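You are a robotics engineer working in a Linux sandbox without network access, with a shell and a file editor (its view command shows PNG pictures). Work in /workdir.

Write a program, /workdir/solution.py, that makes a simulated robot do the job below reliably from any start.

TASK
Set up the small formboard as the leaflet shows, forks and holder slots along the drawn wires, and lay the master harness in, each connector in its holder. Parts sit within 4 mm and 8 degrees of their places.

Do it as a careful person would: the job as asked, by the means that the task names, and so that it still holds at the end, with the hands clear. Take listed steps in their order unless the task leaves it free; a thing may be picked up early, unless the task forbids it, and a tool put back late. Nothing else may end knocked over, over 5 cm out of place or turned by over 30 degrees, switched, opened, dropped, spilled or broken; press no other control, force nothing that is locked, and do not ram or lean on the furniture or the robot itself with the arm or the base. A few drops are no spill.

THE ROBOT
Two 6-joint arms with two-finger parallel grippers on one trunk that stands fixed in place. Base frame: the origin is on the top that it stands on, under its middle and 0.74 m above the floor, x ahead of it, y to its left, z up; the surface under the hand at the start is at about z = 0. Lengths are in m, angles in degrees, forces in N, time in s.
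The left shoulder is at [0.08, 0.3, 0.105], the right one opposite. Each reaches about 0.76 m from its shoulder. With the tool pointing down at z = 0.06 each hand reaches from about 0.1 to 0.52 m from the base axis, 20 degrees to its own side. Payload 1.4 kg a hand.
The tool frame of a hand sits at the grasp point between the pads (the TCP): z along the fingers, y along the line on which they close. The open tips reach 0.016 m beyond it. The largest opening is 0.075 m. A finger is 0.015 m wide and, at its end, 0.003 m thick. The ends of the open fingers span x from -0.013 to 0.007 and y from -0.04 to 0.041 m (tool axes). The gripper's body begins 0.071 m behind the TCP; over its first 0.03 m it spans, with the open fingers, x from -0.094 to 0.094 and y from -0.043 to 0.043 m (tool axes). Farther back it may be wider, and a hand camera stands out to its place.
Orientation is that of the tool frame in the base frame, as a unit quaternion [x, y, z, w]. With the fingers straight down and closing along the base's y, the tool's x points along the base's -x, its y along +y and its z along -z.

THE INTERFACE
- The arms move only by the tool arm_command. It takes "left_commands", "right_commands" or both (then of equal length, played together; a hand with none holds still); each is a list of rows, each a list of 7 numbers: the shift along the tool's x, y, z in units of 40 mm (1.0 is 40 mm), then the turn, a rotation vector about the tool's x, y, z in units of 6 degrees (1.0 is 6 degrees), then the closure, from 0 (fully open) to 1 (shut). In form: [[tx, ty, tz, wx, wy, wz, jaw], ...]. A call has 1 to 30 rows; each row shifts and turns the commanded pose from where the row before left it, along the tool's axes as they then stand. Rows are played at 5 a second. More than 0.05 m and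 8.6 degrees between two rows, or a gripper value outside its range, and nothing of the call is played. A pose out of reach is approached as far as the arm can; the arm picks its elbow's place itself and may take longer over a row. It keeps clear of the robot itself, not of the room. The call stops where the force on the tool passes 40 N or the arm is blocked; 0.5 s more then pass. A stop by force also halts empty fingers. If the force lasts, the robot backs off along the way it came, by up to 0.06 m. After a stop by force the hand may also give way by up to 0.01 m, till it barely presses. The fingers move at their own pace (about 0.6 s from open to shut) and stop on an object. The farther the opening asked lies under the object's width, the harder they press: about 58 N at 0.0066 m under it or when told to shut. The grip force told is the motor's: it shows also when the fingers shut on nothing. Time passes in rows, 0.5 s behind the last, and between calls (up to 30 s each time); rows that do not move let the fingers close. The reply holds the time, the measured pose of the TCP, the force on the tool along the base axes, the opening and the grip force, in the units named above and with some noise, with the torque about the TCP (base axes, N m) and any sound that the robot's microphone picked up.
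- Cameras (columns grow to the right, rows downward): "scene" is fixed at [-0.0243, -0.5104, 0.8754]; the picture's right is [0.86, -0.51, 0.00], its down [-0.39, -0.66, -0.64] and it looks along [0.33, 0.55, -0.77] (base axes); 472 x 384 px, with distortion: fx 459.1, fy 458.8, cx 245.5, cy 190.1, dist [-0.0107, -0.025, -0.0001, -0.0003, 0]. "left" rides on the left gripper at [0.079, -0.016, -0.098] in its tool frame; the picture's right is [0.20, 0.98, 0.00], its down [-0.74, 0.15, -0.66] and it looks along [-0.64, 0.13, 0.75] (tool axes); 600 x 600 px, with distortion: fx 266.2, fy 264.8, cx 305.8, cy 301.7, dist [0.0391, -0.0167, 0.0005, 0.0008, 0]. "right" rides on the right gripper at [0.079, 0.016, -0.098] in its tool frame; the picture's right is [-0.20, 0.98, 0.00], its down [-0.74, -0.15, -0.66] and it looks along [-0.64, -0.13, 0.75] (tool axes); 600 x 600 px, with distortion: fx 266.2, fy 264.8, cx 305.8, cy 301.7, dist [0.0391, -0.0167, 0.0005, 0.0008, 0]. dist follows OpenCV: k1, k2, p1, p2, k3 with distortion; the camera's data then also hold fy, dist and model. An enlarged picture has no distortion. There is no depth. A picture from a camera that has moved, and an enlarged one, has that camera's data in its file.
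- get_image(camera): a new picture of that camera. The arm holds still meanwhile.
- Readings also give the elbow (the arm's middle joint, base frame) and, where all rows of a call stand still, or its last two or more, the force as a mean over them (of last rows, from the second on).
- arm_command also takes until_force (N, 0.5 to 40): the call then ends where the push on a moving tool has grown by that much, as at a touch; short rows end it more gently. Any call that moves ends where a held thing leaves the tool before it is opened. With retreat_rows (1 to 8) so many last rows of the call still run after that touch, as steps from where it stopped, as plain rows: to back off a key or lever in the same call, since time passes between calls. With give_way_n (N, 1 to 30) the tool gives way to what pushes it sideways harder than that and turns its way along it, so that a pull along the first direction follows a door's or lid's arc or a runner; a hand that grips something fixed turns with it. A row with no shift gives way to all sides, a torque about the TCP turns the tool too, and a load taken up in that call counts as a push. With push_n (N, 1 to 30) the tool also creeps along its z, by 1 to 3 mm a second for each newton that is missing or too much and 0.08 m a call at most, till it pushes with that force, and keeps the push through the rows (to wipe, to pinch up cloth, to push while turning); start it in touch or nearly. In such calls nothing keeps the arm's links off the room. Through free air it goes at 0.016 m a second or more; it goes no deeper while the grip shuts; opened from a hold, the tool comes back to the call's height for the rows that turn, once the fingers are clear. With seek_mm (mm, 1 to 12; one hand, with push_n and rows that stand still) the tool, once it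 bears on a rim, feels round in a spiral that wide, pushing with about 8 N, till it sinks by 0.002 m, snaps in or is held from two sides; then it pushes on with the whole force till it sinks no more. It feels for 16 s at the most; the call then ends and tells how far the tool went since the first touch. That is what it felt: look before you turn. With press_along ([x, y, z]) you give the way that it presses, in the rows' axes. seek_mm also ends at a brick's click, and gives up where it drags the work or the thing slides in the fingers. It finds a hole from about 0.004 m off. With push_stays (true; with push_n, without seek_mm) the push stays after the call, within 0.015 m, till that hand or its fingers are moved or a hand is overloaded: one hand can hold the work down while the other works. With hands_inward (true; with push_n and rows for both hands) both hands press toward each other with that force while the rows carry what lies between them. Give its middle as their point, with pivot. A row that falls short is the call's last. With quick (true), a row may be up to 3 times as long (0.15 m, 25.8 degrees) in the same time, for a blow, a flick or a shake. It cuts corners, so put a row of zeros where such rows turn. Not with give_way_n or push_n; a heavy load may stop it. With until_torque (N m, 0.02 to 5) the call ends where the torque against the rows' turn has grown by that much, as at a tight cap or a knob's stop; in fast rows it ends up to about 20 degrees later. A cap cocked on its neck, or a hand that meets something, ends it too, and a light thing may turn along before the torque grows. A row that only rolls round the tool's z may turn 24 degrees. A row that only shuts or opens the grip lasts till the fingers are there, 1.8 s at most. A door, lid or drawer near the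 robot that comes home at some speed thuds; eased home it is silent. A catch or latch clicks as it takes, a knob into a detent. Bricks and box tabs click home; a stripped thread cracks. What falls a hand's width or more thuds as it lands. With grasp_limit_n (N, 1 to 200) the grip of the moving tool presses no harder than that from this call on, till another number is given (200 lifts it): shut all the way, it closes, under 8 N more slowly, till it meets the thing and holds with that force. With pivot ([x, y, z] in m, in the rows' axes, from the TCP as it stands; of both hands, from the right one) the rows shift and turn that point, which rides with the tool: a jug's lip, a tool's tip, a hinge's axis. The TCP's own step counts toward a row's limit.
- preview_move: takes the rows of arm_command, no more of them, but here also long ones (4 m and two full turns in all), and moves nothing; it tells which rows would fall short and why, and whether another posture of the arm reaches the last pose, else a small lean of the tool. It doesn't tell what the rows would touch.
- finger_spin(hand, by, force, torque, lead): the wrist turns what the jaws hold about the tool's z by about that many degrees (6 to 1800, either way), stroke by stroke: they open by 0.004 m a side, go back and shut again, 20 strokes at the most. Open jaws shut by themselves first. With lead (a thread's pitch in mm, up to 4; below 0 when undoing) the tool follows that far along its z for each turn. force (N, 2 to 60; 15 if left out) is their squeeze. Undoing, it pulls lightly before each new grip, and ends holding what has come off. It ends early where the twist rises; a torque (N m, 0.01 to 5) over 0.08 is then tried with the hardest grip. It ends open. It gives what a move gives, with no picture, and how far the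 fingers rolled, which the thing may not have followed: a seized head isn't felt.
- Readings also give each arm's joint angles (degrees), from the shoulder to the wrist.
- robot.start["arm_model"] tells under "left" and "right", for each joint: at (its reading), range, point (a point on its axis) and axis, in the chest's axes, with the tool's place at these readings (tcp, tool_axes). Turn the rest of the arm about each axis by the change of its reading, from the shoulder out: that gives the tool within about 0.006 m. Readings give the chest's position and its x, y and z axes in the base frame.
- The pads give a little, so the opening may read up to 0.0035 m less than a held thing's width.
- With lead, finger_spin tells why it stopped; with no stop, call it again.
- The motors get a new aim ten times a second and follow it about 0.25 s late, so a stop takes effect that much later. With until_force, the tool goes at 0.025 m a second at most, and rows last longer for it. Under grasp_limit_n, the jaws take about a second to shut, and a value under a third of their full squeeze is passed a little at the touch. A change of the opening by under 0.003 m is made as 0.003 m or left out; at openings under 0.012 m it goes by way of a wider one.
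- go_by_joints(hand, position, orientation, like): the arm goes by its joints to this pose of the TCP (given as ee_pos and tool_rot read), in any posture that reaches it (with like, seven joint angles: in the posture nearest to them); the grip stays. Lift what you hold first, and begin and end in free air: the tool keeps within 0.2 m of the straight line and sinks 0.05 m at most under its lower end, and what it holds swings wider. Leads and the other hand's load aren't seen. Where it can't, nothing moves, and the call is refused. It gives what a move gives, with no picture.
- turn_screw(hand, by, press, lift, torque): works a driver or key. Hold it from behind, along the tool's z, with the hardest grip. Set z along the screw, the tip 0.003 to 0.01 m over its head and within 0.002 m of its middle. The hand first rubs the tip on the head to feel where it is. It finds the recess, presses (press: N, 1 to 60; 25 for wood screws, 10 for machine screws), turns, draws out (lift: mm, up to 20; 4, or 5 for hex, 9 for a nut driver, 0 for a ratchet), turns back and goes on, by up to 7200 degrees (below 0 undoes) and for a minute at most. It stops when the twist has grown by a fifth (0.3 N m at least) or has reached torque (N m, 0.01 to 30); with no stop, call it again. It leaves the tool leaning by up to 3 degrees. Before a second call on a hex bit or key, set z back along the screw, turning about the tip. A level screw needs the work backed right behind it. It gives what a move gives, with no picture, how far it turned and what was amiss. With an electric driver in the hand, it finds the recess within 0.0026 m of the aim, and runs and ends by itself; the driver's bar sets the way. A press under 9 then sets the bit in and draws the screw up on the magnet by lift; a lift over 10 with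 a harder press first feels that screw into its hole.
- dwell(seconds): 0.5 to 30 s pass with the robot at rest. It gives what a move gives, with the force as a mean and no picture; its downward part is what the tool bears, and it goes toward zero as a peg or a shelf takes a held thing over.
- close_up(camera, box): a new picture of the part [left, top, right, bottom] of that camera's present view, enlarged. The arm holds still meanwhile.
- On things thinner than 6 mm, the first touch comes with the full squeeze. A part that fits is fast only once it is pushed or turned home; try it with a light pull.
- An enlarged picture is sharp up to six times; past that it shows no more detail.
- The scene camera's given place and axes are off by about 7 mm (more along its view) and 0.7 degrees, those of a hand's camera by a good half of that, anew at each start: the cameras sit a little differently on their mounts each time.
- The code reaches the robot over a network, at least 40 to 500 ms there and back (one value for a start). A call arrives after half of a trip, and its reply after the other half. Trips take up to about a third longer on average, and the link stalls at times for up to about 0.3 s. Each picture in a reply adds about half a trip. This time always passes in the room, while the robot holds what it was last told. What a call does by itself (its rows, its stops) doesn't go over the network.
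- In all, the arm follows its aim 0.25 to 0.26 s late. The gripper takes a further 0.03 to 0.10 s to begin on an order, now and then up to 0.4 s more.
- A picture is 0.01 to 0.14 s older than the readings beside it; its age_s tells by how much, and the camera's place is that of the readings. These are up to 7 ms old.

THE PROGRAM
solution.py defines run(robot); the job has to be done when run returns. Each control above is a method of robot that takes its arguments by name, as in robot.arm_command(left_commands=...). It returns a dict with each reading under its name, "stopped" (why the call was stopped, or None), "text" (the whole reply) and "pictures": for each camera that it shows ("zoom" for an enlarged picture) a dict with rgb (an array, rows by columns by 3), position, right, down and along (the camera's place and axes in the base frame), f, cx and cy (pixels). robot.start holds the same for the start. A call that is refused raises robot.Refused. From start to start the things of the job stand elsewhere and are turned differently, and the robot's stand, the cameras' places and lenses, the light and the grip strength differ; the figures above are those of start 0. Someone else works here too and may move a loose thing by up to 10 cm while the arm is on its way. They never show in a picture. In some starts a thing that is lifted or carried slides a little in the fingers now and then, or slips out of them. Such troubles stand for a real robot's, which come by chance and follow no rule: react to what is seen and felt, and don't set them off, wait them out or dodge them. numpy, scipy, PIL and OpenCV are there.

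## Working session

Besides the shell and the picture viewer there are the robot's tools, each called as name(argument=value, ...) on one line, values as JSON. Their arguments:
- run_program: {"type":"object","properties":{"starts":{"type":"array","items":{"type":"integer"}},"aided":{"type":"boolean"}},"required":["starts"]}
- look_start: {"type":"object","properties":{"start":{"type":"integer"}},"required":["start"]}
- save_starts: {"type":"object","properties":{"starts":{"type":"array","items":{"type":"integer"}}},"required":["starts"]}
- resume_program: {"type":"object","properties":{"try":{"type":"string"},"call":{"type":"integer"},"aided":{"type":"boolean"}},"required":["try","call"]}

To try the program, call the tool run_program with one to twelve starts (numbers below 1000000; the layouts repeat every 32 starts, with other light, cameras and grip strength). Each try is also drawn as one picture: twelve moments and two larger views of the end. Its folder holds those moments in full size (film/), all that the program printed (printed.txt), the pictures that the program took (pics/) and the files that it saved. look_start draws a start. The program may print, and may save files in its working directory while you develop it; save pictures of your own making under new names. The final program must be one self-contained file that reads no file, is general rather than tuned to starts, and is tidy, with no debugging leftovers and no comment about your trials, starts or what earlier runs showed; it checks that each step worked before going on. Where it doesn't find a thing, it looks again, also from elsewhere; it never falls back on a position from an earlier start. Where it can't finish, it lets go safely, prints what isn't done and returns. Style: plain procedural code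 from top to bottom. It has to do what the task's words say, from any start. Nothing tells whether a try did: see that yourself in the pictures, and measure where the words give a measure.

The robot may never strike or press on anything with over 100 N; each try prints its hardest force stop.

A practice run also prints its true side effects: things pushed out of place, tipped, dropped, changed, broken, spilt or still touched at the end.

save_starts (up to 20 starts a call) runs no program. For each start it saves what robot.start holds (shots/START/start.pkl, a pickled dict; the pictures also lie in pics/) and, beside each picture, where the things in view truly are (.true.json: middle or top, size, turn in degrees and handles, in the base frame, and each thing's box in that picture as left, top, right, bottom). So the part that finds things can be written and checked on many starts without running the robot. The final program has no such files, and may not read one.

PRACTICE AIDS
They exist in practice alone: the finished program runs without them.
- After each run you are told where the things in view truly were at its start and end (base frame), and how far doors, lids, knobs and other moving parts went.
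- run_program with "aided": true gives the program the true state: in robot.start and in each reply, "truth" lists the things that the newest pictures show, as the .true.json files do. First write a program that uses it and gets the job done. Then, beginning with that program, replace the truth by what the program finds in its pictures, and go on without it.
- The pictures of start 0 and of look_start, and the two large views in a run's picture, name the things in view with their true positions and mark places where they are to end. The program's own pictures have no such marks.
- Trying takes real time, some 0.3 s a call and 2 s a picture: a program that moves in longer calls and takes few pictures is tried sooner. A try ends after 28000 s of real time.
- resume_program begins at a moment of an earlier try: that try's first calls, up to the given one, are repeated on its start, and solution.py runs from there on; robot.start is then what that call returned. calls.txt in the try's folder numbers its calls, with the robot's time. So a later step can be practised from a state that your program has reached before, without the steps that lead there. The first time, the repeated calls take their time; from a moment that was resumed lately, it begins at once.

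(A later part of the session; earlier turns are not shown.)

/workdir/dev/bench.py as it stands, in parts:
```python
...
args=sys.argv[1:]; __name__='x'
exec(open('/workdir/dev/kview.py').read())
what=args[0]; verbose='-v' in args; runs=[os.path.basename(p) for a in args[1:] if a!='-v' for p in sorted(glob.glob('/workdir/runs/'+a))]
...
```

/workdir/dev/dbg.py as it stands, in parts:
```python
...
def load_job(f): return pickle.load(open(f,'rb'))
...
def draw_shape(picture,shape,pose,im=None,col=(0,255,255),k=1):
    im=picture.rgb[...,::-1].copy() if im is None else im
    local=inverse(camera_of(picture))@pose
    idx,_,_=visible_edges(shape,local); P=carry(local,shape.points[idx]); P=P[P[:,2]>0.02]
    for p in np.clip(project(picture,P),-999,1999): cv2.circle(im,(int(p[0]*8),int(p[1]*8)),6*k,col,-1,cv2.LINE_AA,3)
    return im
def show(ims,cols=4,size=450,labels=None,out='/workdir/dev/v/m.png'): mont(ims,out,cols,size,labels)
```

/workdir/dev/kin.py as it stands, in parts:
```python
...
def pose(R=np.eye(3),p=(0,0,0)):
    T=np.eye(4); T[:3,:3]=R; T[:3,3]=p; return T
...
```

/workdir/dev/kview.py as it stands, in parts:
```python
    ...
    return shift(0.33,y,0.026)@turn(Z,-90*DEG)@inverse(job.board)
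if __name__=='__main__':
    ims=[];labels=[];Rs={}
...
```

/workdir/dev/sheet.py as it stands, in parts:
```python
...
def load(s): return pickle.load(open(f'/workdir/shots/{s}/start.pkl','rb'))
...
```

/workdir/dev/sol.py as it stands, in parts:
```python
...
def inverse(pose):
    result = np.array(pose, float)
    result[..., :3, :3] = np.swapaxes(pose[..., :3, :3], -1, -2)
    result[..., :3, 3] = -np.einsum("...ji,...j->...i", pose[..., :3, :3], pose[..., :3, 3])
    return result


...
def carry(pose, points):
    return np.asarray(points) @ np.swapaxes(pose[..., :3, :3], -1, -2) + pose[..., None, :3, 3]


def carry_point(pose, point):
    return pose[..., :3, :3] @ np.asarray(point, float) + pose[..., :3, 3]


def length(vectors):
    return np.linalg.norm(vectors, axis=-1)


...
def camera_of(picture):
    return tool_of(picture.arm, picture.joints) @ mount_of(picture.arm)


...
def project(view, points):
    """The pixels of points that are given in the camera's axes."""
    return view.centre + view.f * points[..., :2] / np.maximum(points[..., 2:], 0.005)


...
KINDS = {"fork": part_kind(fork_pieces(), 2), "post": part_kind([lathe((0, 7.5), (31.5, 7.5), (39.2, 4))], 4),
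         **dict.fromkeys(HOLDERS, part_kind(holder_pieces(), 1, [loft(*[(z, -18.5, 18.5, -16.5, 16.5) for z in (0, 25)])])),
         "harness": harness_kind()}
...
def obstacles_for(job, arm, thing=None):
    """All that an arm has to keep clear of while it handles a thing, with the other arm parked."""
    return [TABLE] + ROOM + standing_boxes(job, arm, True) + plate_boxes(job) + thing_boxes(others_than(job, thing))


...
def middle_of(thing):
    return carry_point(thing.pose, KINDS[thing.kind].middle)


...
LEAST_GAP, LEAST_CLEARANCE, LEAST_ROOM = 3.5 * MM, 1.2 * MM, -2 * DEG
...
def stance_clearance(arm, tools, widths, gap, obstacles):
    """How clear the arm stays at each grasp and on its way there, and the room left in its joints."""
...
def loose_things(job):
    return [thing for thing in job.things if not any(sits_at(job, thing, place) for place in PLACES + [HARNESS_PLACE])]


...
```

run_program(starts=[0,2,4,5,6,11,13,15], aided=true)

```text
start 0: the program ran to its end; ended at 1426 s after 790 calls; force stops 0; side effects: none; picture: runs/012_start0/film.png
truly, at the start (base frame, m): routing fork middle [0.183, 0.021, 0.027], turned 109.0 degrees; routing fork middle [0.427, -0.289, 0.027], turned -146.0 degrees; routing fork middle [0.522, -0.075, 0.027], turned 52.0 degrees; routing fork middle [0.572, -0.044, 0.027], turned -73.0 degrees; routing fork middle [0.177, 0.116, 0.027], turned 80.0 degrees; routing fork middle [0.106, -0.199, 0.027], turned -3.0 degrees; routing fork middle [0.334, -0.253, 0.027], turned 82.0 degrees; corner post middle [0.301, -0.288, 0.027], turned 28.0 degrees; corner post middle [0.084, -0.059, 0.027], turned -84.0 degrees; connector holder middle [0.48, -0.253, 0.017], turned 26.0 degrees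; connector holder middle [0.323, -0.022, 0.02], turned 173.0 degrees; connector holder middle [0.088, 0.102, 0.02], turned 57.0 degrees; connector holder middle [0.498, 0.047, 0.02], turned 159.0 degrees; connector holder middle [0.498, 0.132, 0.02], turned 66.0 degrees; master harness middle [0.371, 0.595, 0.009], turned 104.0 degrees; fixture block middle [0.35, -0.135, 0.011], turned -90.0 degrees
truly, at the end (base frame, m): routing fork middle [0.33, 0.315, 0.039], turned -90.0 degrees; routing fork middle [0.33, 0.235, 0.039], turned -90.0 degrees; routing fork middle [0.4, 0.092, 0.039], turned 90.0 degrees; routing fork middle [0.368, 0.27, 0.039], turned 0.0 degrees; routing fork middle [0.33, 0.17, 0.039], turned 90.0 degrees; routing fork middle [0.26, 0.255, 0.039], turned 90.0 degrees; routing fork middle [0.33, 0.088, 0.039], turned 90.0 degrees; corner post middle [0.386, 0.126, 0.039], turned 0.0 degrees; corner post middle [0.274, 0.214, 0.039], turned 0.0 degrees; connector holder middle [0.33, 0.36, 0.032], turned 90.0 degrees; connector holder middle [0.33, 0.04, 0.032], turned -90.0 degrees; connector holder middle [0.41, 0.27, 0.032], turned 0.0 degrees; connector holder middle [0.26, 0.305, 0.032], turned 90.0 degrees; connector holder middle [0.4, 0.045, 0.032], turned -90.0 degrees; master harness middle [0.336, 0.198, 0.045], turned -90.0 degrees; fixture block middle [0.35, -0.135, 0.011], turned -90.0 degrees
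[154 387s] missing [] 101.481067708
The formboard is set up and the harness is laid in.
[790 1426s] end cpu 211 {'LOST': 4, 'SETBACK': 2, 'SEARCH': 1, 'STUCK': 0, 'UNSEEN': 0, 'slid': 2, 'seek_mm': 0}

start 2: the program ran to its end; ended at 1732 s after 756 calls; force stops 0; side effects: none; picture: runs/012_start2/film.png
truly, at the start (base frame, m): routing fork middle [0.455, -0.273, 0.027], turned 126.0 degrees; routing fork middle [0.341, -0.275, 0.027], turned 140.0 degrees; routing fork middle [0.148, 0.073, 0.027], turned 125.0 degrees; routing fork middle [0.5, 0.035, 0.027], turned 147.0 degrees; routing fork middle [0.112, -0.015, 0.027], turned 134.0 degrees; routing fork middle [0.598, -0.055, 0.027], turned 73.0 degrees; routing fork middle [0.151, 0.029, 0.027], turned 175.0 degrees; corner post middle [0.529, -0.079, 0.027], turned 121.0 degrees; corner post middle [0.636, -0.072, 0.027], turned 103.0 degrees; connector holder middle [0.298, -0.025, 0.02], turned -9.0 degrees; connector holder middle [0.106, -0.183, 0.02], turned -68.0 degrees; connector holder middle [0.574, -0.22, 0.02], turned 50.0 degrees; connector holder middle [0.462, -0.077, 0.027], turned -90.0 degrees; connector holder middle [0.512, -0.224, 0.017], turned 170.0 degrees; master harness middle [0.265, 0.556, 0.009], turned 22.0 degrees; fixture block middle [0.35, -0.135, 0.011], turned -90.0 degrees
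truly, at the end (base frame, m): routing fork middle [0.4, 0.092, 0.039], turned -90.0 degrees; routing fork middle [0.33, 0.088, 0.039], turned -90.0 degrees; routing fork middle [0.33, 0.17, 0.039], turned 90.0 degrees; routing fork middle [0.368, 0.27, 0.039], turned -180.0 degrees; routing fork middle [0.33, 0.315, 0.039], turned 90.0 degrees; routing fork middle [0.26, 0.255, 0.039], turned 90.0 degrees; routing fork middle [0.33, 0.235, 0.039], turned 90.0 degrees; corner post middle [0.386, 0.126, 0.039], turned 90.0 degrees; corner post middle [0.274, 0.214, 0.039], turned 90.0 degrees; connector holder middle [0.33, 0.36, 0.032], turned 90.0 degrees; connector holder middle [0.33, 0.04, 0.032], turned -90.0 degrees; connector holder middle [0.41, 0.27, 0.032], turned 0.0 degrees; connector holder middle [0.26, 0.305, 0.032], turned 90.0 degrees; connector holder middle [0.4, 0.045, 0.032], turned -90.0 degrees; master harness middle [0.335, 0.2, 0.045], turned -90.0 degrees; fixture block middle [0.35, -0.135, 0.011], turned -90.0 degrees
[152 436s] missing [] 94.593880272
The formboard is set up and the harness is laid in.
[756 1732s] end cpu 194 {'LOST': 3, 'SETBACK': 2, 'SEARCH': 1, 'STUCK': 0, 'UNSEEN': 0, 'slid': 1, 'seek_mm': 0}

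start 4: the program ran to its end; ended at 1983 s after 795 calls; force stops 0; side effects: none; picture: runs/012_start4/film.png
truly, at the start (base frame, m): routing fork middle [0.118, -0.169, 0.027], turned -73.0 degrees; routing fork middle [0.318, -0.026, 0.007], turned 6.0 degrees; routing fork middle [0.339, -0.288, 0.027], turned -29.0 degrees; routing fork middle [0.337, -0.333, 0.027], turned -133.0 degrees; routing fork middle [0.134, -0.113, 0.027], turned -95.0 degrees; routing fork middle [0.144, -0.007, 0.027], turned 59.0 degrees; routing fork middle [0.433, -0.028, 0.007], turned -127.0 degrees; corner post middle [0.012, -0.086, 0.027], turned -171.0 degrees; corner post middle [0.536, -0.222, 0.027], turned -110.0 degrees; connector holder middle [0.494, -0.022, 0.02], turned -174.0 degrees; connector holder middle [0.406, -0.135, 0.027], turned -90.0 degrees; connector holder middle [0.227, -0.025, 0.02], turned -15.0 degrees; connector holder middle [0.483, 0.267, 0.02], turned -56.0 degrees; connector holder middle [0.224, -0.288, 0.02], turned 37.0 degrees; master harness middle [0.362, 0.624, 0.009], turned -31.0 degrees; fixture block middle [0.35, -0.135, 0.011], turned -90.0 degrees
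truly, at the end (base frame, m): routing fork middle [0.4, 0.092, 0.039], turned -90.0 degrees; routing fork middle [0.33, 0.088, 0.039], turned 90.0 degrees; routing fork middle [0.33, 0.17, 0.039], turned -90.0 degrees; routing fork middle [0.33, 0.315, 0.039], turned 90.0 degrees; routing fork middle [0.33, 0.235, 0.039], turned -90.0 degrees; corner post middle [0.012, -0.086, 0.027], turned -171.0 degrees; corner post middle [0.536, -0.222, 0.027], turned -110.0 degrees; connector holder middle [0.238, -0.193, 0.027], turned -90.0 degrees; connector holder middle [0.406, -0.135, 0.027], turned -90.0 degrees; connector holder middle [0.237, -0.135, 0.027], turned 1.0 degrees; connector holder middle [0.483, 0.267, 0.02], turned -56.0 degrees; connector holder middle [0.224, -0.288, 0.02], turned 37.0 degrees; master harness middle [0.362, 0.624, 0.009], turned -31.0 degrees; fixture block middle [0.35, -0.135, 0.011], turned -90.0 degrees
[153 418s] missing [] 96.859106093
Not in place: fork, fork, post, post, green, red, white, orange, yellow, harness
[795 1983s] end cpu 367 {'LOST': 1, 'SETBACK': 1, 'SEARCH': 5, 'STUCK': 4, 'UNSEEN': 0, 'slid': 0, 'seek_mm': 0}

start 5: the program did not end by itself; ended at 220 s after 99 calls; force stops 0; side effects: none; picture: runs/012_start5/film.png
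truly, at the start (base frame, m): routing fork middle [0.143, -0.014, 0.027], turned -3.0 degrees; routing fork middle [0.148, -0.122, 0.027], turned 139.0 degrees; routing fork middle [0.125, -0.179, 0.027], turned 173.0 degrees; routing fork middle [0.592, -0.124, 0.027], turned -21.0 degrees; routing fork middle [0.519, -0.037, 0.015], turned -28.0 degrees; routing fork middle [0.172, -0.217, 0.027], turned -62.0 degrees; routing fork middle [0.469, 0.204, 0.027], turned 89.0 degrees; corner post middle [0.54, -0.11, 0.027], turned 69.0 degrees; corner post middle [0.176, -0.262, 0.027], turned -180.0 degrees; connector holder middle [0.365, -0.031, 0.017], turned 93.0 degrees; connector holder middle [0.481, 0.075, 0.02], turned 8.0 degrees; connector holder middle [0.505, -0.271, 0.02], turned 145.0 degrees; connector holder middle [0.186, -0.05, 0.017], turned -8.0 degrees; connector holder middle [0.441, -0.268, 0.02], turned -129.0 degrees; master harness middle [0.262, 0.622, 0.009], turned -121.0 degrees; fixture block middle [0.35, -0.135, 0.011], turned -90.0 degrees
truly, at the end (base frame, m): routing fork middle [0.143, -0.014, 0.027], turned -3.0 degrees; routing fork middle [0.148, -0.122, 0.027], turned 139.0 degrees; routing fork middle [0.125, -0.179, 0.027], turned 173.0 degrees; routing fork middle [0.592, -0.124, 0.027], turned -21.0 degrees; routing fork middle [0.519, -0.037, 0.015], turned -28.0 degrees; routing fork middle [0.172, -0.217, 0.027], turned -62.0 degrees; routing fork middle [0.469, 0.204, 0.027], turned 89.0 degrees; corner post middle [0.54, -0.11, 0.027], turned 69.0 degrees; corner post middle [0.176, -0.262, 0.027], turned -180.0 degrees; connector holder middle [0.365, -0.031, 0.017], turned 93.0 degrees; connector holder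 middle [0.481, 0.075, 0.02], turned 8.0 degrees; connector holder middle [0.505, -0.271, 0.02], turned 145.0 degrees; connector holder middle [0.186, -0.05, 0.017], turned -8.0 degrees; connector holder middle [0.441, -0.268, 0.02], turned -129.0 degrees; master harness middle [0.262, 0.622, 0.009], turned -121.0 degrees; leaflet middle [0.64, 0.156, 0.133], turned -92.0 degrees

start 6: the program ran to its end; ended at 1429 s after 744 calls; force stops 0; side effects: none; picture: runs/012_start6/film.png
truly, at the start (base frame, m): routing fork middle [0.488, 0.2, 0.015], turned -31.0 degrees; routing fork middle [0.192, 0.027, 0.027], turned 128.0 degrees; routing fork middle [0.534, -0.009, 0.027], turned 113.0 degrees; routing fork middle [0.036, -0.09, 0.027], turned 80.0 degrees; routing fork middle [0.384, -0.307, 0.027], turned 87.0 degrees; routing fork middle [0.534, -0.168, 0.027], turned 172.0 degrees; routing fork middle [0.247, -0.267, 0.007], turned 132.0 degrees; corner post middle [0.156, -0.103, 0.027], turned 59.0 degrees; corner post middle [0.2, -0.284, 0.027], turned -164.0 degrees; connector holder middle [0.362, -0.033, 0.02], turned -54.0 degrees; connector holder middle [0.447, -0.263, 0.02], turned 21.0 degrees; connector holder middle [0.177, -0.063, 0.019], turned 164.0 degrees; connector holder middle [0.586, -0.082, 0.02], turned 57.0 degrees; connector holder middle [0.108, 0.085, 0.02], turned 101.0 degrees; master harness middle [0.319, 0.586, 0.009], turned -66.0 degrees; fixture block middle [0.35, -0.135, 0.011], turned -90.0 degrees
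truly, at the end (base frame, m): routing fork middle [0.368, 0.27, 0.039], turned 0.0 degrees; routing fork middle [0.33, 0.315, 0.039], turned 90.0 degrees; routing fork middle [0.4, 0.092, 0.039], turned 90.0 degrees; routing fork middle [0.33, 0.235, 0.039], turned 90.0 degrees; routing fork middle [0.33, 0.088, 0.039], turned 90.0 degrees; routing fork middle [0.33, 0.17, 0.039], turned -90.0 degrees; routing fork middle [0.26, 0.255, 0.039], turned -89.0 degrees; corner post middle [0.274, 0.214, 0.039], turned 91.0 degrees; corner post middle [0.386, 0.126, 0.039], turned -91.0 degrees; connector holder middle [0.33, 0.36, 0.032], turned 90.0 degrees; connector holder middle [0.33, 0.04, 0.032], turned -90.0 degrees; connector holder middle [0.41, 0.27, 0.032], turned 0.0 degrees; connector holder middle [0.26, 0.305, 0.032], turned 90.0 degrees; connector holder middle [0.4, 0.045, 0.032], turned -90.0 degrees; master harness middle [0.337, 0.2, 0.045], turned -90.0 degrees; fixture block middle [0.35, -0.135, 0.011], turned -90.0 degrees
[164 419s] missing [] 93.769779675
The formboard is set up and the harness is laid in.
[744 1429s] end cpu 187 {'LOST': 2, 'SETBACK': 1, 'SEARCH': 1, 'STUCK': 0, 'UNSEEN': 1, 'slid': 1, 'seek_mm': 1}

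start 11: the program ran to its end; ended at 1414 s after 765 calls; force stops 0; side effects: none; picture: runs/012_start11/film.png
truly, at the start (base frame, m): routing fork middle [0.272, -0.027, 0.017], turned -90.0 degrees; routing fork middle [0.31, -0.28, 0.027], turned 80.0 degrees; routing fork middle [0.539, -0.256, 0.027], turned 87.0 degrees; routing fork middle [0.463, -0.268, 0.027], turned -14.0 degrees; routing fork middle [0.071, -0.101, 0.027], turned 22.0 degrees; routing fork middle [0.147, -0.103, 0.027], turned 99.0 degrees; corner post middle [0.478, 0.191, 0.027], turned -39.0 degrees; corner post middle [0.008, -0.174, 0.007], turned 46.0 degrees; connector holder middle [0.534, -0.159, 0.02], turned -178.0 degrees; connector holder middle [0.124, 0.033, 0.02], turned 102.0 degrees; connector holder middle [0.496, 0.04, 0.02], turned -80.0 degrees; connector holder middle [0.232, -0.031, 0.017], turned 90.0 degrees; connector holder middle [0.379, -0.274, 0.02], turned 152.0 degrees; master harness middle [0.189, 0.576, 0.009], turned 29.0 degrees; fixture block middle [0.35, -0.135, 0.011], turned -90.0 degrees; leaflet middle [0.629, 0.23, 0.133], turned -90.0 degrees
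truly, at the end (base frame, m): routing fork middle [0.26, 0.255, 0.039], turned -90.0 degrees; routing fork middle [0.33, 0.088, 0.039], turned 90.0 degrees; routing fork middle [0.4, 0.092, 0.039], turned 90.0 degrees; routing fork middle [0.33, 0.17, 0.039], turned 90.0 degrees; routing fork middle [0.33, 0.315, 0.039], turned -90.0 degrees; routing fork middle [0.368, 0.27, 0.039], turned 180.0 degrees; routing fork middle [0.33, 0.235, 0.039], turned -90.0 degrees; corner post middle [0.274, 0.214, 0.039], turned -179.0 degrees; corner post middle [0.386, 0.126, 0.039], turned 90.0 degrees; connector holder middle [0.33, 0.36, 0.032], turned 90.0 degrees; connector holder middle [0.33, 0.04, 0.032], turned -90.0 degrees; connector holder middle [0.41, 0.27, 0.032], turned 0.0 degrees; connector holder middle [0.26, 0.305, 0.032], turned 90.0 degrees; connector holder middle [0.4, 0.045, 0.032], turned -90.0 degrees; master harness middle [0.336, 0.2, 0.045], turned -90.0 degrees; fixture block middle [0.35, -0.135, 0.011], turned -90.0 degrees
[155 398s] missing [] 98.235719137
The formboard is set up and the harness is laid in.
[765 1414s] end cpu 196 {'LOST': 1, 'SETBACK': 0, 'SEARCH': 1, 'STUCK': 0, 'UNSEEN': 1, 'slid': 1, 'seek_mm': 0}

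start 13: the program ran to its end; ended at 1369 s after 686 calls; force stops 0; side effects: none; picture: runs/012_start13/film.png
truly, at the start (base frame, m): routing fork middle [0.134, -0.035, 0.027], turned -94.0 degrees; routing fork middle [0.503, 0.087, 0.027], turned -89.0 degrees; routing fork middle [0.384, -0.301, 0.027], turned 162.0 degrees; routing fork middle [0.587, -0.134, 0.027], turned 69.0 degrees; routing fork middle [0.505, -0.272, 0.027], turned 12.0 degrees; routing fork middle [0.307, -0.283, 0.027], turned -109.0 degrees; routing fork middle [0.095, -0.109, 0.027], turned -23.0 degrees; corner post middle [0.307, -0.327, 0.027], turned -37.0 degrees; connector holder middle [0.256, -0.279, 0.02], turned 84.0 degrees; connector holder middle [0.431, -0.03, 0.016], turned 3.0 degrees; connector holder middle [0.571, -0.068, 0.02], turned -126.0 degrees; connector holder middle [0.348, -0.026, 0.02], turned 83.0 degrees; connector holder middle [0.157, 0.138, 0.02], turned 48.0 degrees; master harness middle [0.41, 0.627, 0.009], turned 104.0 degrees; fixture block middle [0.35, -0.135, 0.011], turned -90.0 degrees; leaflet middle [0.636, 0.192, 0.133], turned -92.0 degrees
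truly, at the end (base frame, m): routing fork middle [0.33, 0.315, 0.039], turned -91.0 degrees; routing fork middle [0.368, 0.27, 0.039], turned 0.0 degrees; routing fork middle [0.33, 0.17, 0.039], turned -90.0 degrees; routing fork middle [0.26, 0.255, 0.039], turned -90.0 degrees; routing fork middle [0.4, 0.092, 0.039], turned 90.0 degrees; routing fork middle [0.33, 0.088, 0.039], turned -90.0 degrees; routing fork middle [0.33, 0.235, 0.039], turned -90.0 degrees; corner post middle [0.274, 0.214, 0.039], turned -90.0 degrees; corner post middle [0.386, 0.126, 0.039], turned 0.0 degrees; connector holder middle [0.33, 0.36, 0.032], turned 90.0 degrees; connector holder middle [0.33, 0.04, 0.032], turned -90.0 degrees; connector holder middle [0.41, 0.27, 0.032], turned 0.0 degrees; connector holder middle [0.26, 0.305, 0.032], turned 90.0 degrees; connector holder middle [0.4, 0.045, 0.032], turned -90.0 degrees; master harness middle [0.336, 0.198, 0.045], turned -90.0 degrees; fixture block middle [0.35, -0.135, 0.011], turned -90.0 degrees
[155 404s] missing [] 93.992659534
The formboard is set up and the harness is laid in.
[686 1369s] end cpu 171 {'LOST': 1, 'SETBACK': 0, 'SEARCH': 1, 'STUCK': 0, 'UNSEEN': 0, 'slid': 1, 'seek_mm': 0}

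start 15: the program ran to its end; ended at 1962 s after 811 calls; force stops 0; side effects: none; picture: runs/012_start15/film.png
truly, at the start (base frame, m): routing fork middle [0.081, 0.091, 0.027], turned -55.0 degrees; routing fork middle [0.559, -0.057, 0.027], turned 37.0 degrees; routing fork middle [0.483, 0.06, 0.027], turned 127.0 degrees; routing fork middle [0.331, -0.017, 0.027], turned 123.0 degrees; routing fork middle [0.073, -0.153, 0.027], turned 5.0 degrees; routing fork middle [0.148, 0.074, 0.027], turned -95.0 degrees; routing fork middle [0.39, -0.267, 0.027], turned -155.0 degrees; corner post middle [0.146, -0.021, 0.027], turned -162.0 degrees; connector holder middle [0.521, -0.278, 0.02], turned 36.0 degrees; connector holder middle [0.497, -0.018, 0.017], turned -15.0 degrees; connector holder middle [0.281, -0.336, 0.02], turned -160.0 degrees; connector holder middle [0.491, 0.173, 0.02], turned -161.0 degrees; connector holder middle [0.542, -0.169, 0.02], turned 44.0 degrees; master harness middle [0.307, 0.569, 0.009], turned -162.0 degrees; fixture block middle [0.35, -0.135, 0.011], turned -90.0 degrees; leaflet middle [0.629, 0.2, 0.133], turned -90.0 degrees
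truly, at the end (base frame, m): routing fork middle [0.33, 0.235, 0.039], turned 90.0 degrees; routing fork middle [0.26, 0.255, 0.039], turned 90.0 degrees; routing fork middle [0.4, 0.092, 0.039], turned 90.0 degrees; routing fork middle [0.368, 0.27, 0.039], turned -180.0 degrees; routing fork middle [0.33, 0.17, 0.039], turned 90.0 degrees; routing fork middle [0.33, 0.315, 0.039], turned 90.0 degrees; routing fork middle [0.33, 0.088, 0.039], turned -90.0 degrees; corner post middle [0.274, 0.214, 0.039], turned 180.0 degrees; corner post middle [0.386, 0.126, 0.039], turned -90.0 degrees; connector holder middle [0.33, 0.36, 0.032], turned 90.0 degrees; connector holder middle [0.33, 0.04, 0.032], turned -90.0 degrees; connector holder middle [0.41, 0.27, 0.032], turned 0.0 degrees; connector holder middle [0.26, 0.305, 0.032], turned 90.0 degrees; connector holder middle [0.4, 0.045, 0.032], turned -90.0 degrees; master harness middle [0.336, 0.199, 0.045], turned -90.0 degrees; fixture block middle [0.35, -0.135, 0.011], turned -90.0 degrees
[150 449s] missing [] 95.351161553
The formboard is set up and the harness is laid in.
[811 1961s] end cpu 223 {'LOST': 3, 'SETBACK': 0, 'SEARCH': 2, 'STUCK': 0, 'UNSEEN': 0, 'slid': 0, 'seek_mm': 0}
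```

```bash
cd /workdir/runs && ls -la 012_start5 | head -20; cat 012_start5/printed.txt; tail -5 012_start5/calls.txt; cat 012_start5/log.txt; echo ------; grep -v "^\[[0-9]* [0-9]*s\]   " 012_start4/log.txt
```

```text
total 4476
drwxr-xr-x  4 agent agent    4096 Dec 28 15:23 .
drwxr-xr-x 32 agent agent    4096 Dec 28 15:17 ..
-rw-r--r--  1 agent agent    2082 Jan  1  1970 calls.txt
drwxr-xr-x  2 agent agent    4096 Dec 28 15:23 film
-rw-r--r--  1 agent agent 1334949 Jan  1  1970 film.png
drwxr-xr-x  2 agent agent    4096 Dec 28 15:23 pics
-rw-r--r--  1 agent agent       0 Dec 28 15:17 printed.txt
-rw-r--r--  1 agent agent 3105991 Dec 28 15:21 rec.pkl
-rw-r--r--  1 agent agent  116146 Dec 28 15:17 solution.py
95 211.5 s close_up
96 214.9 s arm_command
97 215.0 s close_up
98 220.3 s arm_command
99 220.4 s close_up
------
[93 212s] harness [(np.float64(0.78), 8615)] [351.9, 620.2, 8.1, -0.1, 0.0, -30.3] 577.4
[153 418s] fork [ 0.132 -0.112  0.014] t0 l w23 tool 10>10 -> board [-115    0] 0 c0.4
[182 480s] fork [ 0.142 -0.006  0.014] t0 l w23 tool 0>0 -> board [-35   0] 0 c0.3
[210 546s] fork [ 0.337 -0.284  0.014] t0 r w23 tool 20>20 -> board [112   0] 180 c0.5
[238 600s] fork [ 0.336 -0.33   0.014] t0 r w23 tool 40>40 -> board [30  0] 180 c0.7
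[268 654s] fork [ 0.116 -0.168  0.014] t0 l w23 tool 30>30 -> board [108  70] 0 c0.6
[296 707s] white [ 0.491 -0.019  0.014] t0 r w33 tool 30>30 -> block [-112  -58] 90 c15.3
[327 766s] green [ 0.224 -0.024  0.014] t0 r w33 tool 0>0 -> block [-112    0] -90 c15.8
[343 806s] SEARCH ['green'] [ 0.22375956 -0.02327893  0.09768761]
[359 844s] green [ 0.225 -0.024  0.014] t0 r w33 tool 0>0 -> block [-112    0] -90 c15.8
[388 897s] STUCK
[388 897s] SEARCH ['fork', 'fork', 'post', 'post', 'green', 'red', 'white', 'orange', 'yellow', 'harness'] None
[448 1026s] harness [(np.float64(0.76), 4014)] [352.0, 620.2, 8.9, -0.2, -0.0, -30.3] 577.5
[487 1152s] STUCK
[487 1152s] SEARCH ['fork', 'fork', 'post', 'post', 'green', 'red', 'white', 'orange', 'yellow', 'harness'] None
[546 1283s] harness [(np.float64(0.75), 4443)] [351.7, 620.4, 8.3, 0.0, -0.2, -30.3] 577.5
[584 1414s] STUCK
[584 1414s] SEARCH ['fork', 'fork', 'post', 'post', 'green', 'red', 'white', 'orange', 'yellow', 'harness'] None
[643 1548s] harness [(np.float64(0.76), 3549)] [352.2, 620.4, 8.5, -0.3, -0.2, -30.5] 577.1
[681 1680s] STUCK
[681 1680s] SEARCH ['fork', 'fork', 'post', 'post', 'green', 'red', 'white', 'orange', 'yellow', 'harness'] None
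[740 1802s] harness [(np.float64(0.77), 4168)] [351.9, 620.1, 9.0, -0.1, -0.0, -30.3] 577.3cat: 012_start5/log.txt: No such file or directory
```

```bash
cd /workdir/runs && for s in 0 2 6 11 13 15; do echo "== $s"; grep -B4 -h "SETBACK\|UNSEEN\|LOST" 012_start$s/log.txt | cut -c1-200; done
```

```text
== 0
[398 772s]   gap 0.008 8.6
[404 779s]     fit 0.70 | 0.7 202 476 [1.5, 1.1, -0.6, -0.6, -0.2, -0.5]
[404 779s]   above off [ 0.2 -1.2  1.1] ang 0.1 F [-0.3, 0.3, 1.0] w 0.0302  2.0
[406 783s]   blocked off [ 7.  -5.3  6.4] ang 2.6 F [3.0, 4.2, 7.9] w 0.03 
[406 783s]   LOST fork [ 0.115 -0.199  0.014]
[408 787s]   lifted off [-6.6 -1.1  0.5] ang 2.9 F [-0.9, 1.7, -1.3] w 0.0302 
[408 787s]   SETBACK not taken
[413 799s] fork [ 0.112 -0.201  0.014] t0 r w23 tool -10>-10 -> block [ 56 -58] -90 c7.6
[415 806s]     fit 0.76 | 0.76 226 325 [-0.7, -0.7, -0.5, -0.5, 0.2, -0.3]
[415 806s]   gap 0.0055 2.6
[420 812s]   blocked above off [ 0.   1.8 13. ] ang 0.3 F [0.1, 0.2, 0.1] w 0.034 ["right hand out of reach, approached as far as the arm can: row 1 (row 1: the arm would meet the robot's body; short 
[420 812s]   LOST fork [ 0.112 -0.201  0.014]
[421 813s]   lifted off [ 0.5 -0.6 -1.4] ang 0.3 F [-0.9, 0.4, -0.2] w 0.034 
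[421 813s]   SETBACK not taken
--
[681 1239s]   entry off [0.  0.3 0.2] ang 0.3 F [0.7, -1.0, -1.3] w 0.0363 
[682 1241s]   lowered off [ 0.5 -0.1 -1. ] ang 0.4 F [-0.1, 0.2, 2.4] w 0.0363 
[683 1242s]   eased off [0.1 0.1 0.2] ang 0.0 F [0.8, 2.5, 1.2] w 0.0363 
[684 1244s]   opened 0.008 off [0.1 0.1 0.2] ang 0.0 F [-0.2, 0.1, -0.6] w 0.0534 
[686 1247s]   LOST white [ 0.15  -0.061  0.016]
--
[774 1401s]   lowered off [-0.6  0.9  1.7] ang 0.7 F [-1.9, 1.5, -1.4] w 0.0087 ["stopped in row 18 (left hand): the force on the tool changed by as much as was asked; the commanded pose now lies on t
[775 1403s]   pressed {} off [-1.3  0.3  1.3] ang 0.4 F [1.0, 3.3, 8.9] w 0.0087 
[776 1404s]   eased off [0.4 0.1 0.3] ang 0.0 F [-2.7, 1.2, 2.5] w 0.0087 
[777 1405s]   opened 0.008 off [ 0.9  0.1 -0.8] ang 0.3 F [-1.5, 1.0, 0.1] w 0.0249 
[779 1409s]   LOST harness [0.338 0.199 0.045]
== 2
[442 1039s] orange [ 0.114 -0.183  0.014] t0 r w33 tool 20>20 -> board [160   0] 180 c0.6
[444 1046s]     fit 0.73 | 0.73 336 827 [-0.9, -0.0, -0.8, 0.4, 0.5, -0.1]
[444 1046s]   gap 0.008 6.3
[449 1054s]   blocked above off [-1.1 -0.6 16. ] ang 0.4 F [-0.1, -0.4, 0.7] w 0.0486 ["right hand out of reach, approached as far as the arm can: row 1 (row 1: the arm would meet the robot's body; sh
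[449 1054s]   LOST orange [ 0.114 -0.184  0.013]
[450 1056s]   lifted off [ 0.9  0.1 -0.7] ang 0.2 F [-0.1, -1.3, -1.4] w 0.0486 
[450 1056s]   SETBACK not taken
--
[582 1341s]   gap 0.008 4.3
[588 1351s]     fit 0.70 | 0.7 359 967 [0.3, 1.3, -0.5, 0.2, -0.1, -0.3]
[588 1351s]   above off [ 1.1 -0.2  3.3] ang 0.4 F [-0.3, 1.8, 1.5] w 0.0494  1.4
[592 1358s]   blocked off [ 1.8 -0.2 24.5] ang 0.5 F [0.7, 0.6, 0.1] w 0.0494 ["left hand out of reach, approached as far as the arm can: row 1 (row 1: the arm would meet the robot's body; short by 0.
[592 1358s]   LOST orange [ 0.115 -0.182  0.014]
[593 1361s]   lifted off [-1.8 -1.2 -2.8] ang 0.5 F [0.1, 0.1, -0.1] w 0.0494 
[593 1361s]   SETBACK not taken
--
[737 1685s]   lowered off [-1.1  0.2  0.6] ang 0.1 F [1.0, -1.1, -0.7] w 0.007 
[738 1687s]   pressed {} off [-1.4  0.2  0.2] ang 0.2 F [3.8, -1.7, 10.9] w 0.007 
[739 1689s]   eased off [ 0.1 -0.5  1. ] ang 0.1 F [-0.9, 0.5, -0.7] w 0.007 
[740 1690s]   opened 0.008 off [-0.3 -0.6  0.8] ang 0.3 F [1.3, -0.3, 0.2] w 0.0229 
[742 1695s]   LOST harness [0.338 0.2   0.045]
== 6
[368 782s]   entry off [-0.4  0.  -0.3] ang 0.3 F [1.3, 0.5, 0.8] w 0.022 
[369 784s]   lowered off [ 0.4 -0.6  0.7] ang 0.2 F [-0.6, 0.7, 1.1] w 0.022 ["stopped in row 5 (left hand): the force on the tool changed by as much as was asked; the commanded pose now lies on the r
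[370 785s]   eased off [-0.   0.   0.1] ang 0.0 F [0.3, -0.7, 0.9] w 0.022 
[371 787s]   opened 0.008 off [-0.   0.1  0.1] ang 0.0 F [-0.2, -0.7, 0.4] w 0.039 
[373 790s]   LOST fork [0.252 0.461 0.007]
--
[393 833s]     fit 0.41 0.43 0.23 0.24 0.43 0.42 | 0.41 129 277 [0.3, 0.7, -1.0, -0.2, 8.2, 0.1]
[393 833s]     in hand: across 0.6 along 3.4 slid
[395 836s]     plate 0.65 78 [-1.9, -0.3, -0.8, -0.1, 0.3, 0.0]
[396 836s]     fit 0.00 0.00 0.00 0.00 0.00 0.00 | 0.0 0 0 [0.0, 0.0, 0.0, 0.0, 0.0, 0.0]
[396 836s]     in hand: UNSEEN
[397 838s]   SETBACK not put
--
[726 1398s]   lowered off [ 0.1 -0.4  0.5] ang 0.1 F [-0.4, -0.5, 2.1] w 0.007 
[727 1400s]   pressed {} off [-0.4 -0.9  0.1] ang 0.2 F [3.5, -0.9, 9.9] w 0.007 
[728 1401s]   eased off [-0.1  0.   0.3] ang 0.1 F [0.2, 0.7, 0.3] w 0.007 
[729 1402s]   opened 0.008 off [0.1 0.7 0.5] ang 0.0 F [0.6, 0.2, 1.3] w 0.023 
[731 1406s]   LOST harness [0.326 0.197 0.045]
== 11
[433 863s]   down off [0.  0.4 0.2] ang 0.1 F [-1.9, -0.4, -0.2] w 0.0315 
[434 864s]   shut off [ 0.7 -0.  -0. ] ang 0.1 F [-1.5, 1.0, 1.2] w 0.0137 
[436 868s]   lifted off [0.8 0.6 1. ] ang 0.1 F [-2.1, -0.8, -1.4] w 0.0137 
[437 868s]     fit 0.29 0.24 0.35 0.17 0.34 0.28 | 0.29 45 146 [-1.9, -2.0, -2.1, -5.1, 5.0, 0.6]
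[437 868s]     in hand: UNSEEN
--
[746 1376s]   lowered off [-0.6 -0.5  0.9] ang 0.5 F [0.1, 0.7, 5.9] w 0.007 
[747 1378s]   pressed {} off [-0.5 -0.1  0.5] ang 0.3 F [0.4, -0.2, 8.4] w 0.007 
[748 1379s]   eased off [ 0.1 -0.   0.4] ang 0.2 F [-2.9, 0.7, 0.7] w 0.007 
[749 1380s]   opened 0.008 off [ 0.5 -0.1  0.6] ang 0.1 F [-1.9, 0.0, 0.7] w 0.0229 
[751 1384s]   LOST harness [0.317 0.203 0.045]
== 13
[667 1326s]   lowered off [-1.4  1.5  1.7] ang 0.4 F [-0.1, 0.1, 0.1] w 0.009 ["stopped in row 19 (left hand): the force on the tool changed by as much as was asked; the commanded pose now lies on the
[668 1328s]   pressed {} off [-2.2  0.6  0.7] ang 0.2 F [-1.7, 2.9, 12.2] w 0.009 
[669 1329s]   eased off [0.7 0.1 0.7] ang 0.0 F [-2.8, 1.4, 0.8] w 0.009 
[670 1330s]   opened 0.008 off [1.6 0.7 0.4] ang 0.5 F [0.0, 0.8, 0.7] w 0.025 
[672 1334s]   LOST harness [0.335 0.196 0.045]
== 15
[668 1615s]   entry off [ 0.4  0.2 -0. ] ang 0.2 F [-0.3, 1.0, -0.1] w 0.0364 
[669 1618s]   lowered off [ 0.3 -1.  -0.5] ang 0.4 F [0.0, -0.9, 1.7] w 0.0364 
[670 1619s]   eased off [0. 0. 0.] ang 0.0 F [2.0, 0.1, 1.9] w 0.0364 
[671 1621s]   opened 0.008 off [-0.7  0.6  0.1] ang 0.4 F [0.9, 0.9, 0.5] w 0.0534 
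[673 1626s]   LOST orange [ 0.15  -0.061  0.017]
--
[755 1822s]   entry off [-0.4  0.4 -0.1] ang 0.3 F [1.0, 0.0, -2.1] w 0.007 
[756 1824s]   lowered off [0.  0.4 1. ] ang 0.2 F [-0.7, -0.7, -0.1] w 0.007 
[757 1825s]   eased off [0. 0. 0.] ang 0.0 F [-0.2, 0.0, 1.0] w 0.007 
[758 1827s]   opened 0.008 off [-0.3  0.7 -0.1] ang 0.3 F [-1.3, -1.3, 0.4] w 0.023 
[760 1832s]   LOST harness [0.32  0.55  0.009]
--
[792 1908s]   lowered off [-0.1 -0.7  1.3] ang 0.1 F [0.1, 0.3, -0.1] w 0.007 
[793 1911s]   pressed {} off [-0.7 -0.7  0.4] ang 0.2 F [2.2, -0.2, 9.8] w 0.007 
[794 1912s]   eased off [0.3 0.2 0.5] ang 0.0 F [-2.2, 1.0, -1.1] w 0.007 
[795 1914s]   opened 0.008 off [1.1 0.2 0.6] ang 0.2 F [-1.4, 0.6, -0.4] w 0.023 
[797 1919s]   LOST harness [0.329 0.199 0.045]
```

View /workdir/runs/012_start4/film.png

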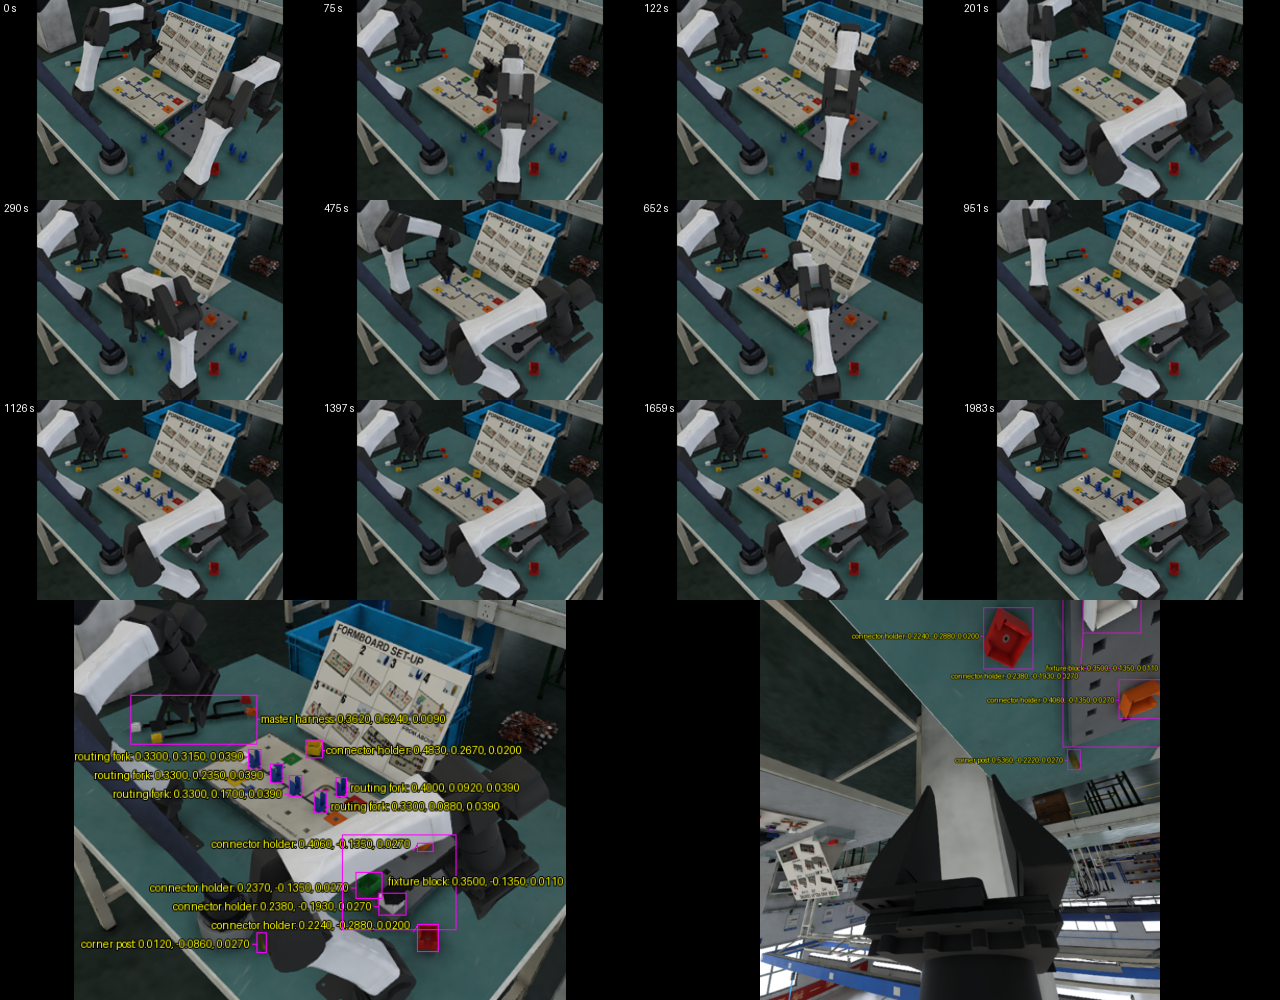

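```bash
cd /workdir/dev && cat > s4.py <<'EOF'
exec(open('/workdir/dev/kview.py').read().split("if __name__")[0])
f=sorted(glob.glob('/workdir/runs/012_start4/k/*_fit.pkl'))[-1]; k=pickle.load(open(f,'rb')); job=k.job; job.robot=Record(n=0,t=0)
job.things.append(k.thing)
j0=load_job('/workdir/runs/012_start4/job.pkl')
forks=[t for t in loose_things(job) if t.kind=='fork']
ims=[]
for t in forks:
    print(t.pose.round(3))
    print('to board edge',carry(inverse(job.board)@t.pose,np.vstack(KINDS['fork'].shape.pieces))[:,0].min()*1000-201,'to block edge',carry(inverse(job.block)@t.pose,np.vstack(KINDS['fork'].shape.pieces))[:,1].__abs__().min()*1000-88)
    g=KINDS['fork'].grasps
    for arm in job.arms.values():
        tools=t.pose@g.poses; likely=(tools[:,2,2]<-0.3)&(np.abs(tools[:,2,1])<0.85)
        c,room=stance_clearance(arm,tools[likely],g.widths[likely],LEAST_GAP,obstacles_for(job,arm,t))
        o=np.argsort(-c)[:5]; print(arm.side,likely.sum(),(room>LEAST_ROOM).sum(),(c[o]*1000).round(1),[ (np.round(tools[likely][i][:3,3],3),np.round(tools[likely][i][:3,2],2)) for i in o[:2]])
    ps=sorted(j0.pictures,key=lambda p:length(camera_of(p)[:3,3]-t.pose[:3,3]-[0,0,0.15]))
    for p in ps:
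        px=project(p,carry_point(inverse(camera_of(p)),middle_of(t))).astype(int)
        if 80<px[0]<520 and 80<px[1]<300: ims.append(draw_shape(p,KINDS['fork'].shape,t.pose,k=0)[px[1]-80:px[1]+80,px[0]-80:px[0]+80])
        if len(ims)%3==0 and len(ims)>3*[x is t for x in forks].index(True): break
show(ims,3,400)
EOF
python3 s4.py
```

```text
[[ 0.003 -0.496  0.868  0.304]
 [-0.002  0.868  0.496 -0.031]
 [-1.    -0.003  0.001  0.007]
 [ 0.     0.     0.     1.   ]]
to board edge 1.7660963833031644 to block edge 4.327994680651855
left 1916 1198 [ 0.4  0.2 -0.2 -0.3 -0.4] [(array([ 0.316, -0.024,  0.023]), array([ 0.44,  0.25, -0.87])), (array([ 0.321, -0.021,  0.024]), array([-0.15, -0.09, -0.99]))]
right 1916 432 [ 0.5 -0.3 -0.3 -0.3 -0.9] [(array([ 0.316, -0.024,  0.023]), array([ 0.44,  0.25, -0.87])), (array([ 0.315, -0.025,  0.021]), array([ 0.3 ,  0.17, -0.94]))]
[[-0.    -0.378  0.926  0.419]
 [-0.002  0.926  0.378 -0.031]
 [-1.    -0.001 -0.001  0.007]
 [ 0.     0.     0.     1.   ]]
to board edge 6.153741046964541 to block edge 3.7552422817092292
left 1916 602 [ 0.6  0.1 -0.  -0.2 -0.3] [(array([ 0.437, -0.023,  0.023]), array([ 0.46,  0.19, -0.87])), (array([ 0.436, -0.024,  0.024]), array([ 0.32,  0.13, -0.94]))]
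right 1916 336 [ 0.7  0.1 -0.1 -0.3 -0.3] [(array([ 0.437, -0.023,  0.023]), array([ 0.46,  0.19, -0.87])), (array([ 0.436, -0.024,  0.024]), array([ 0.32,  0.13, -0.94]))]
```

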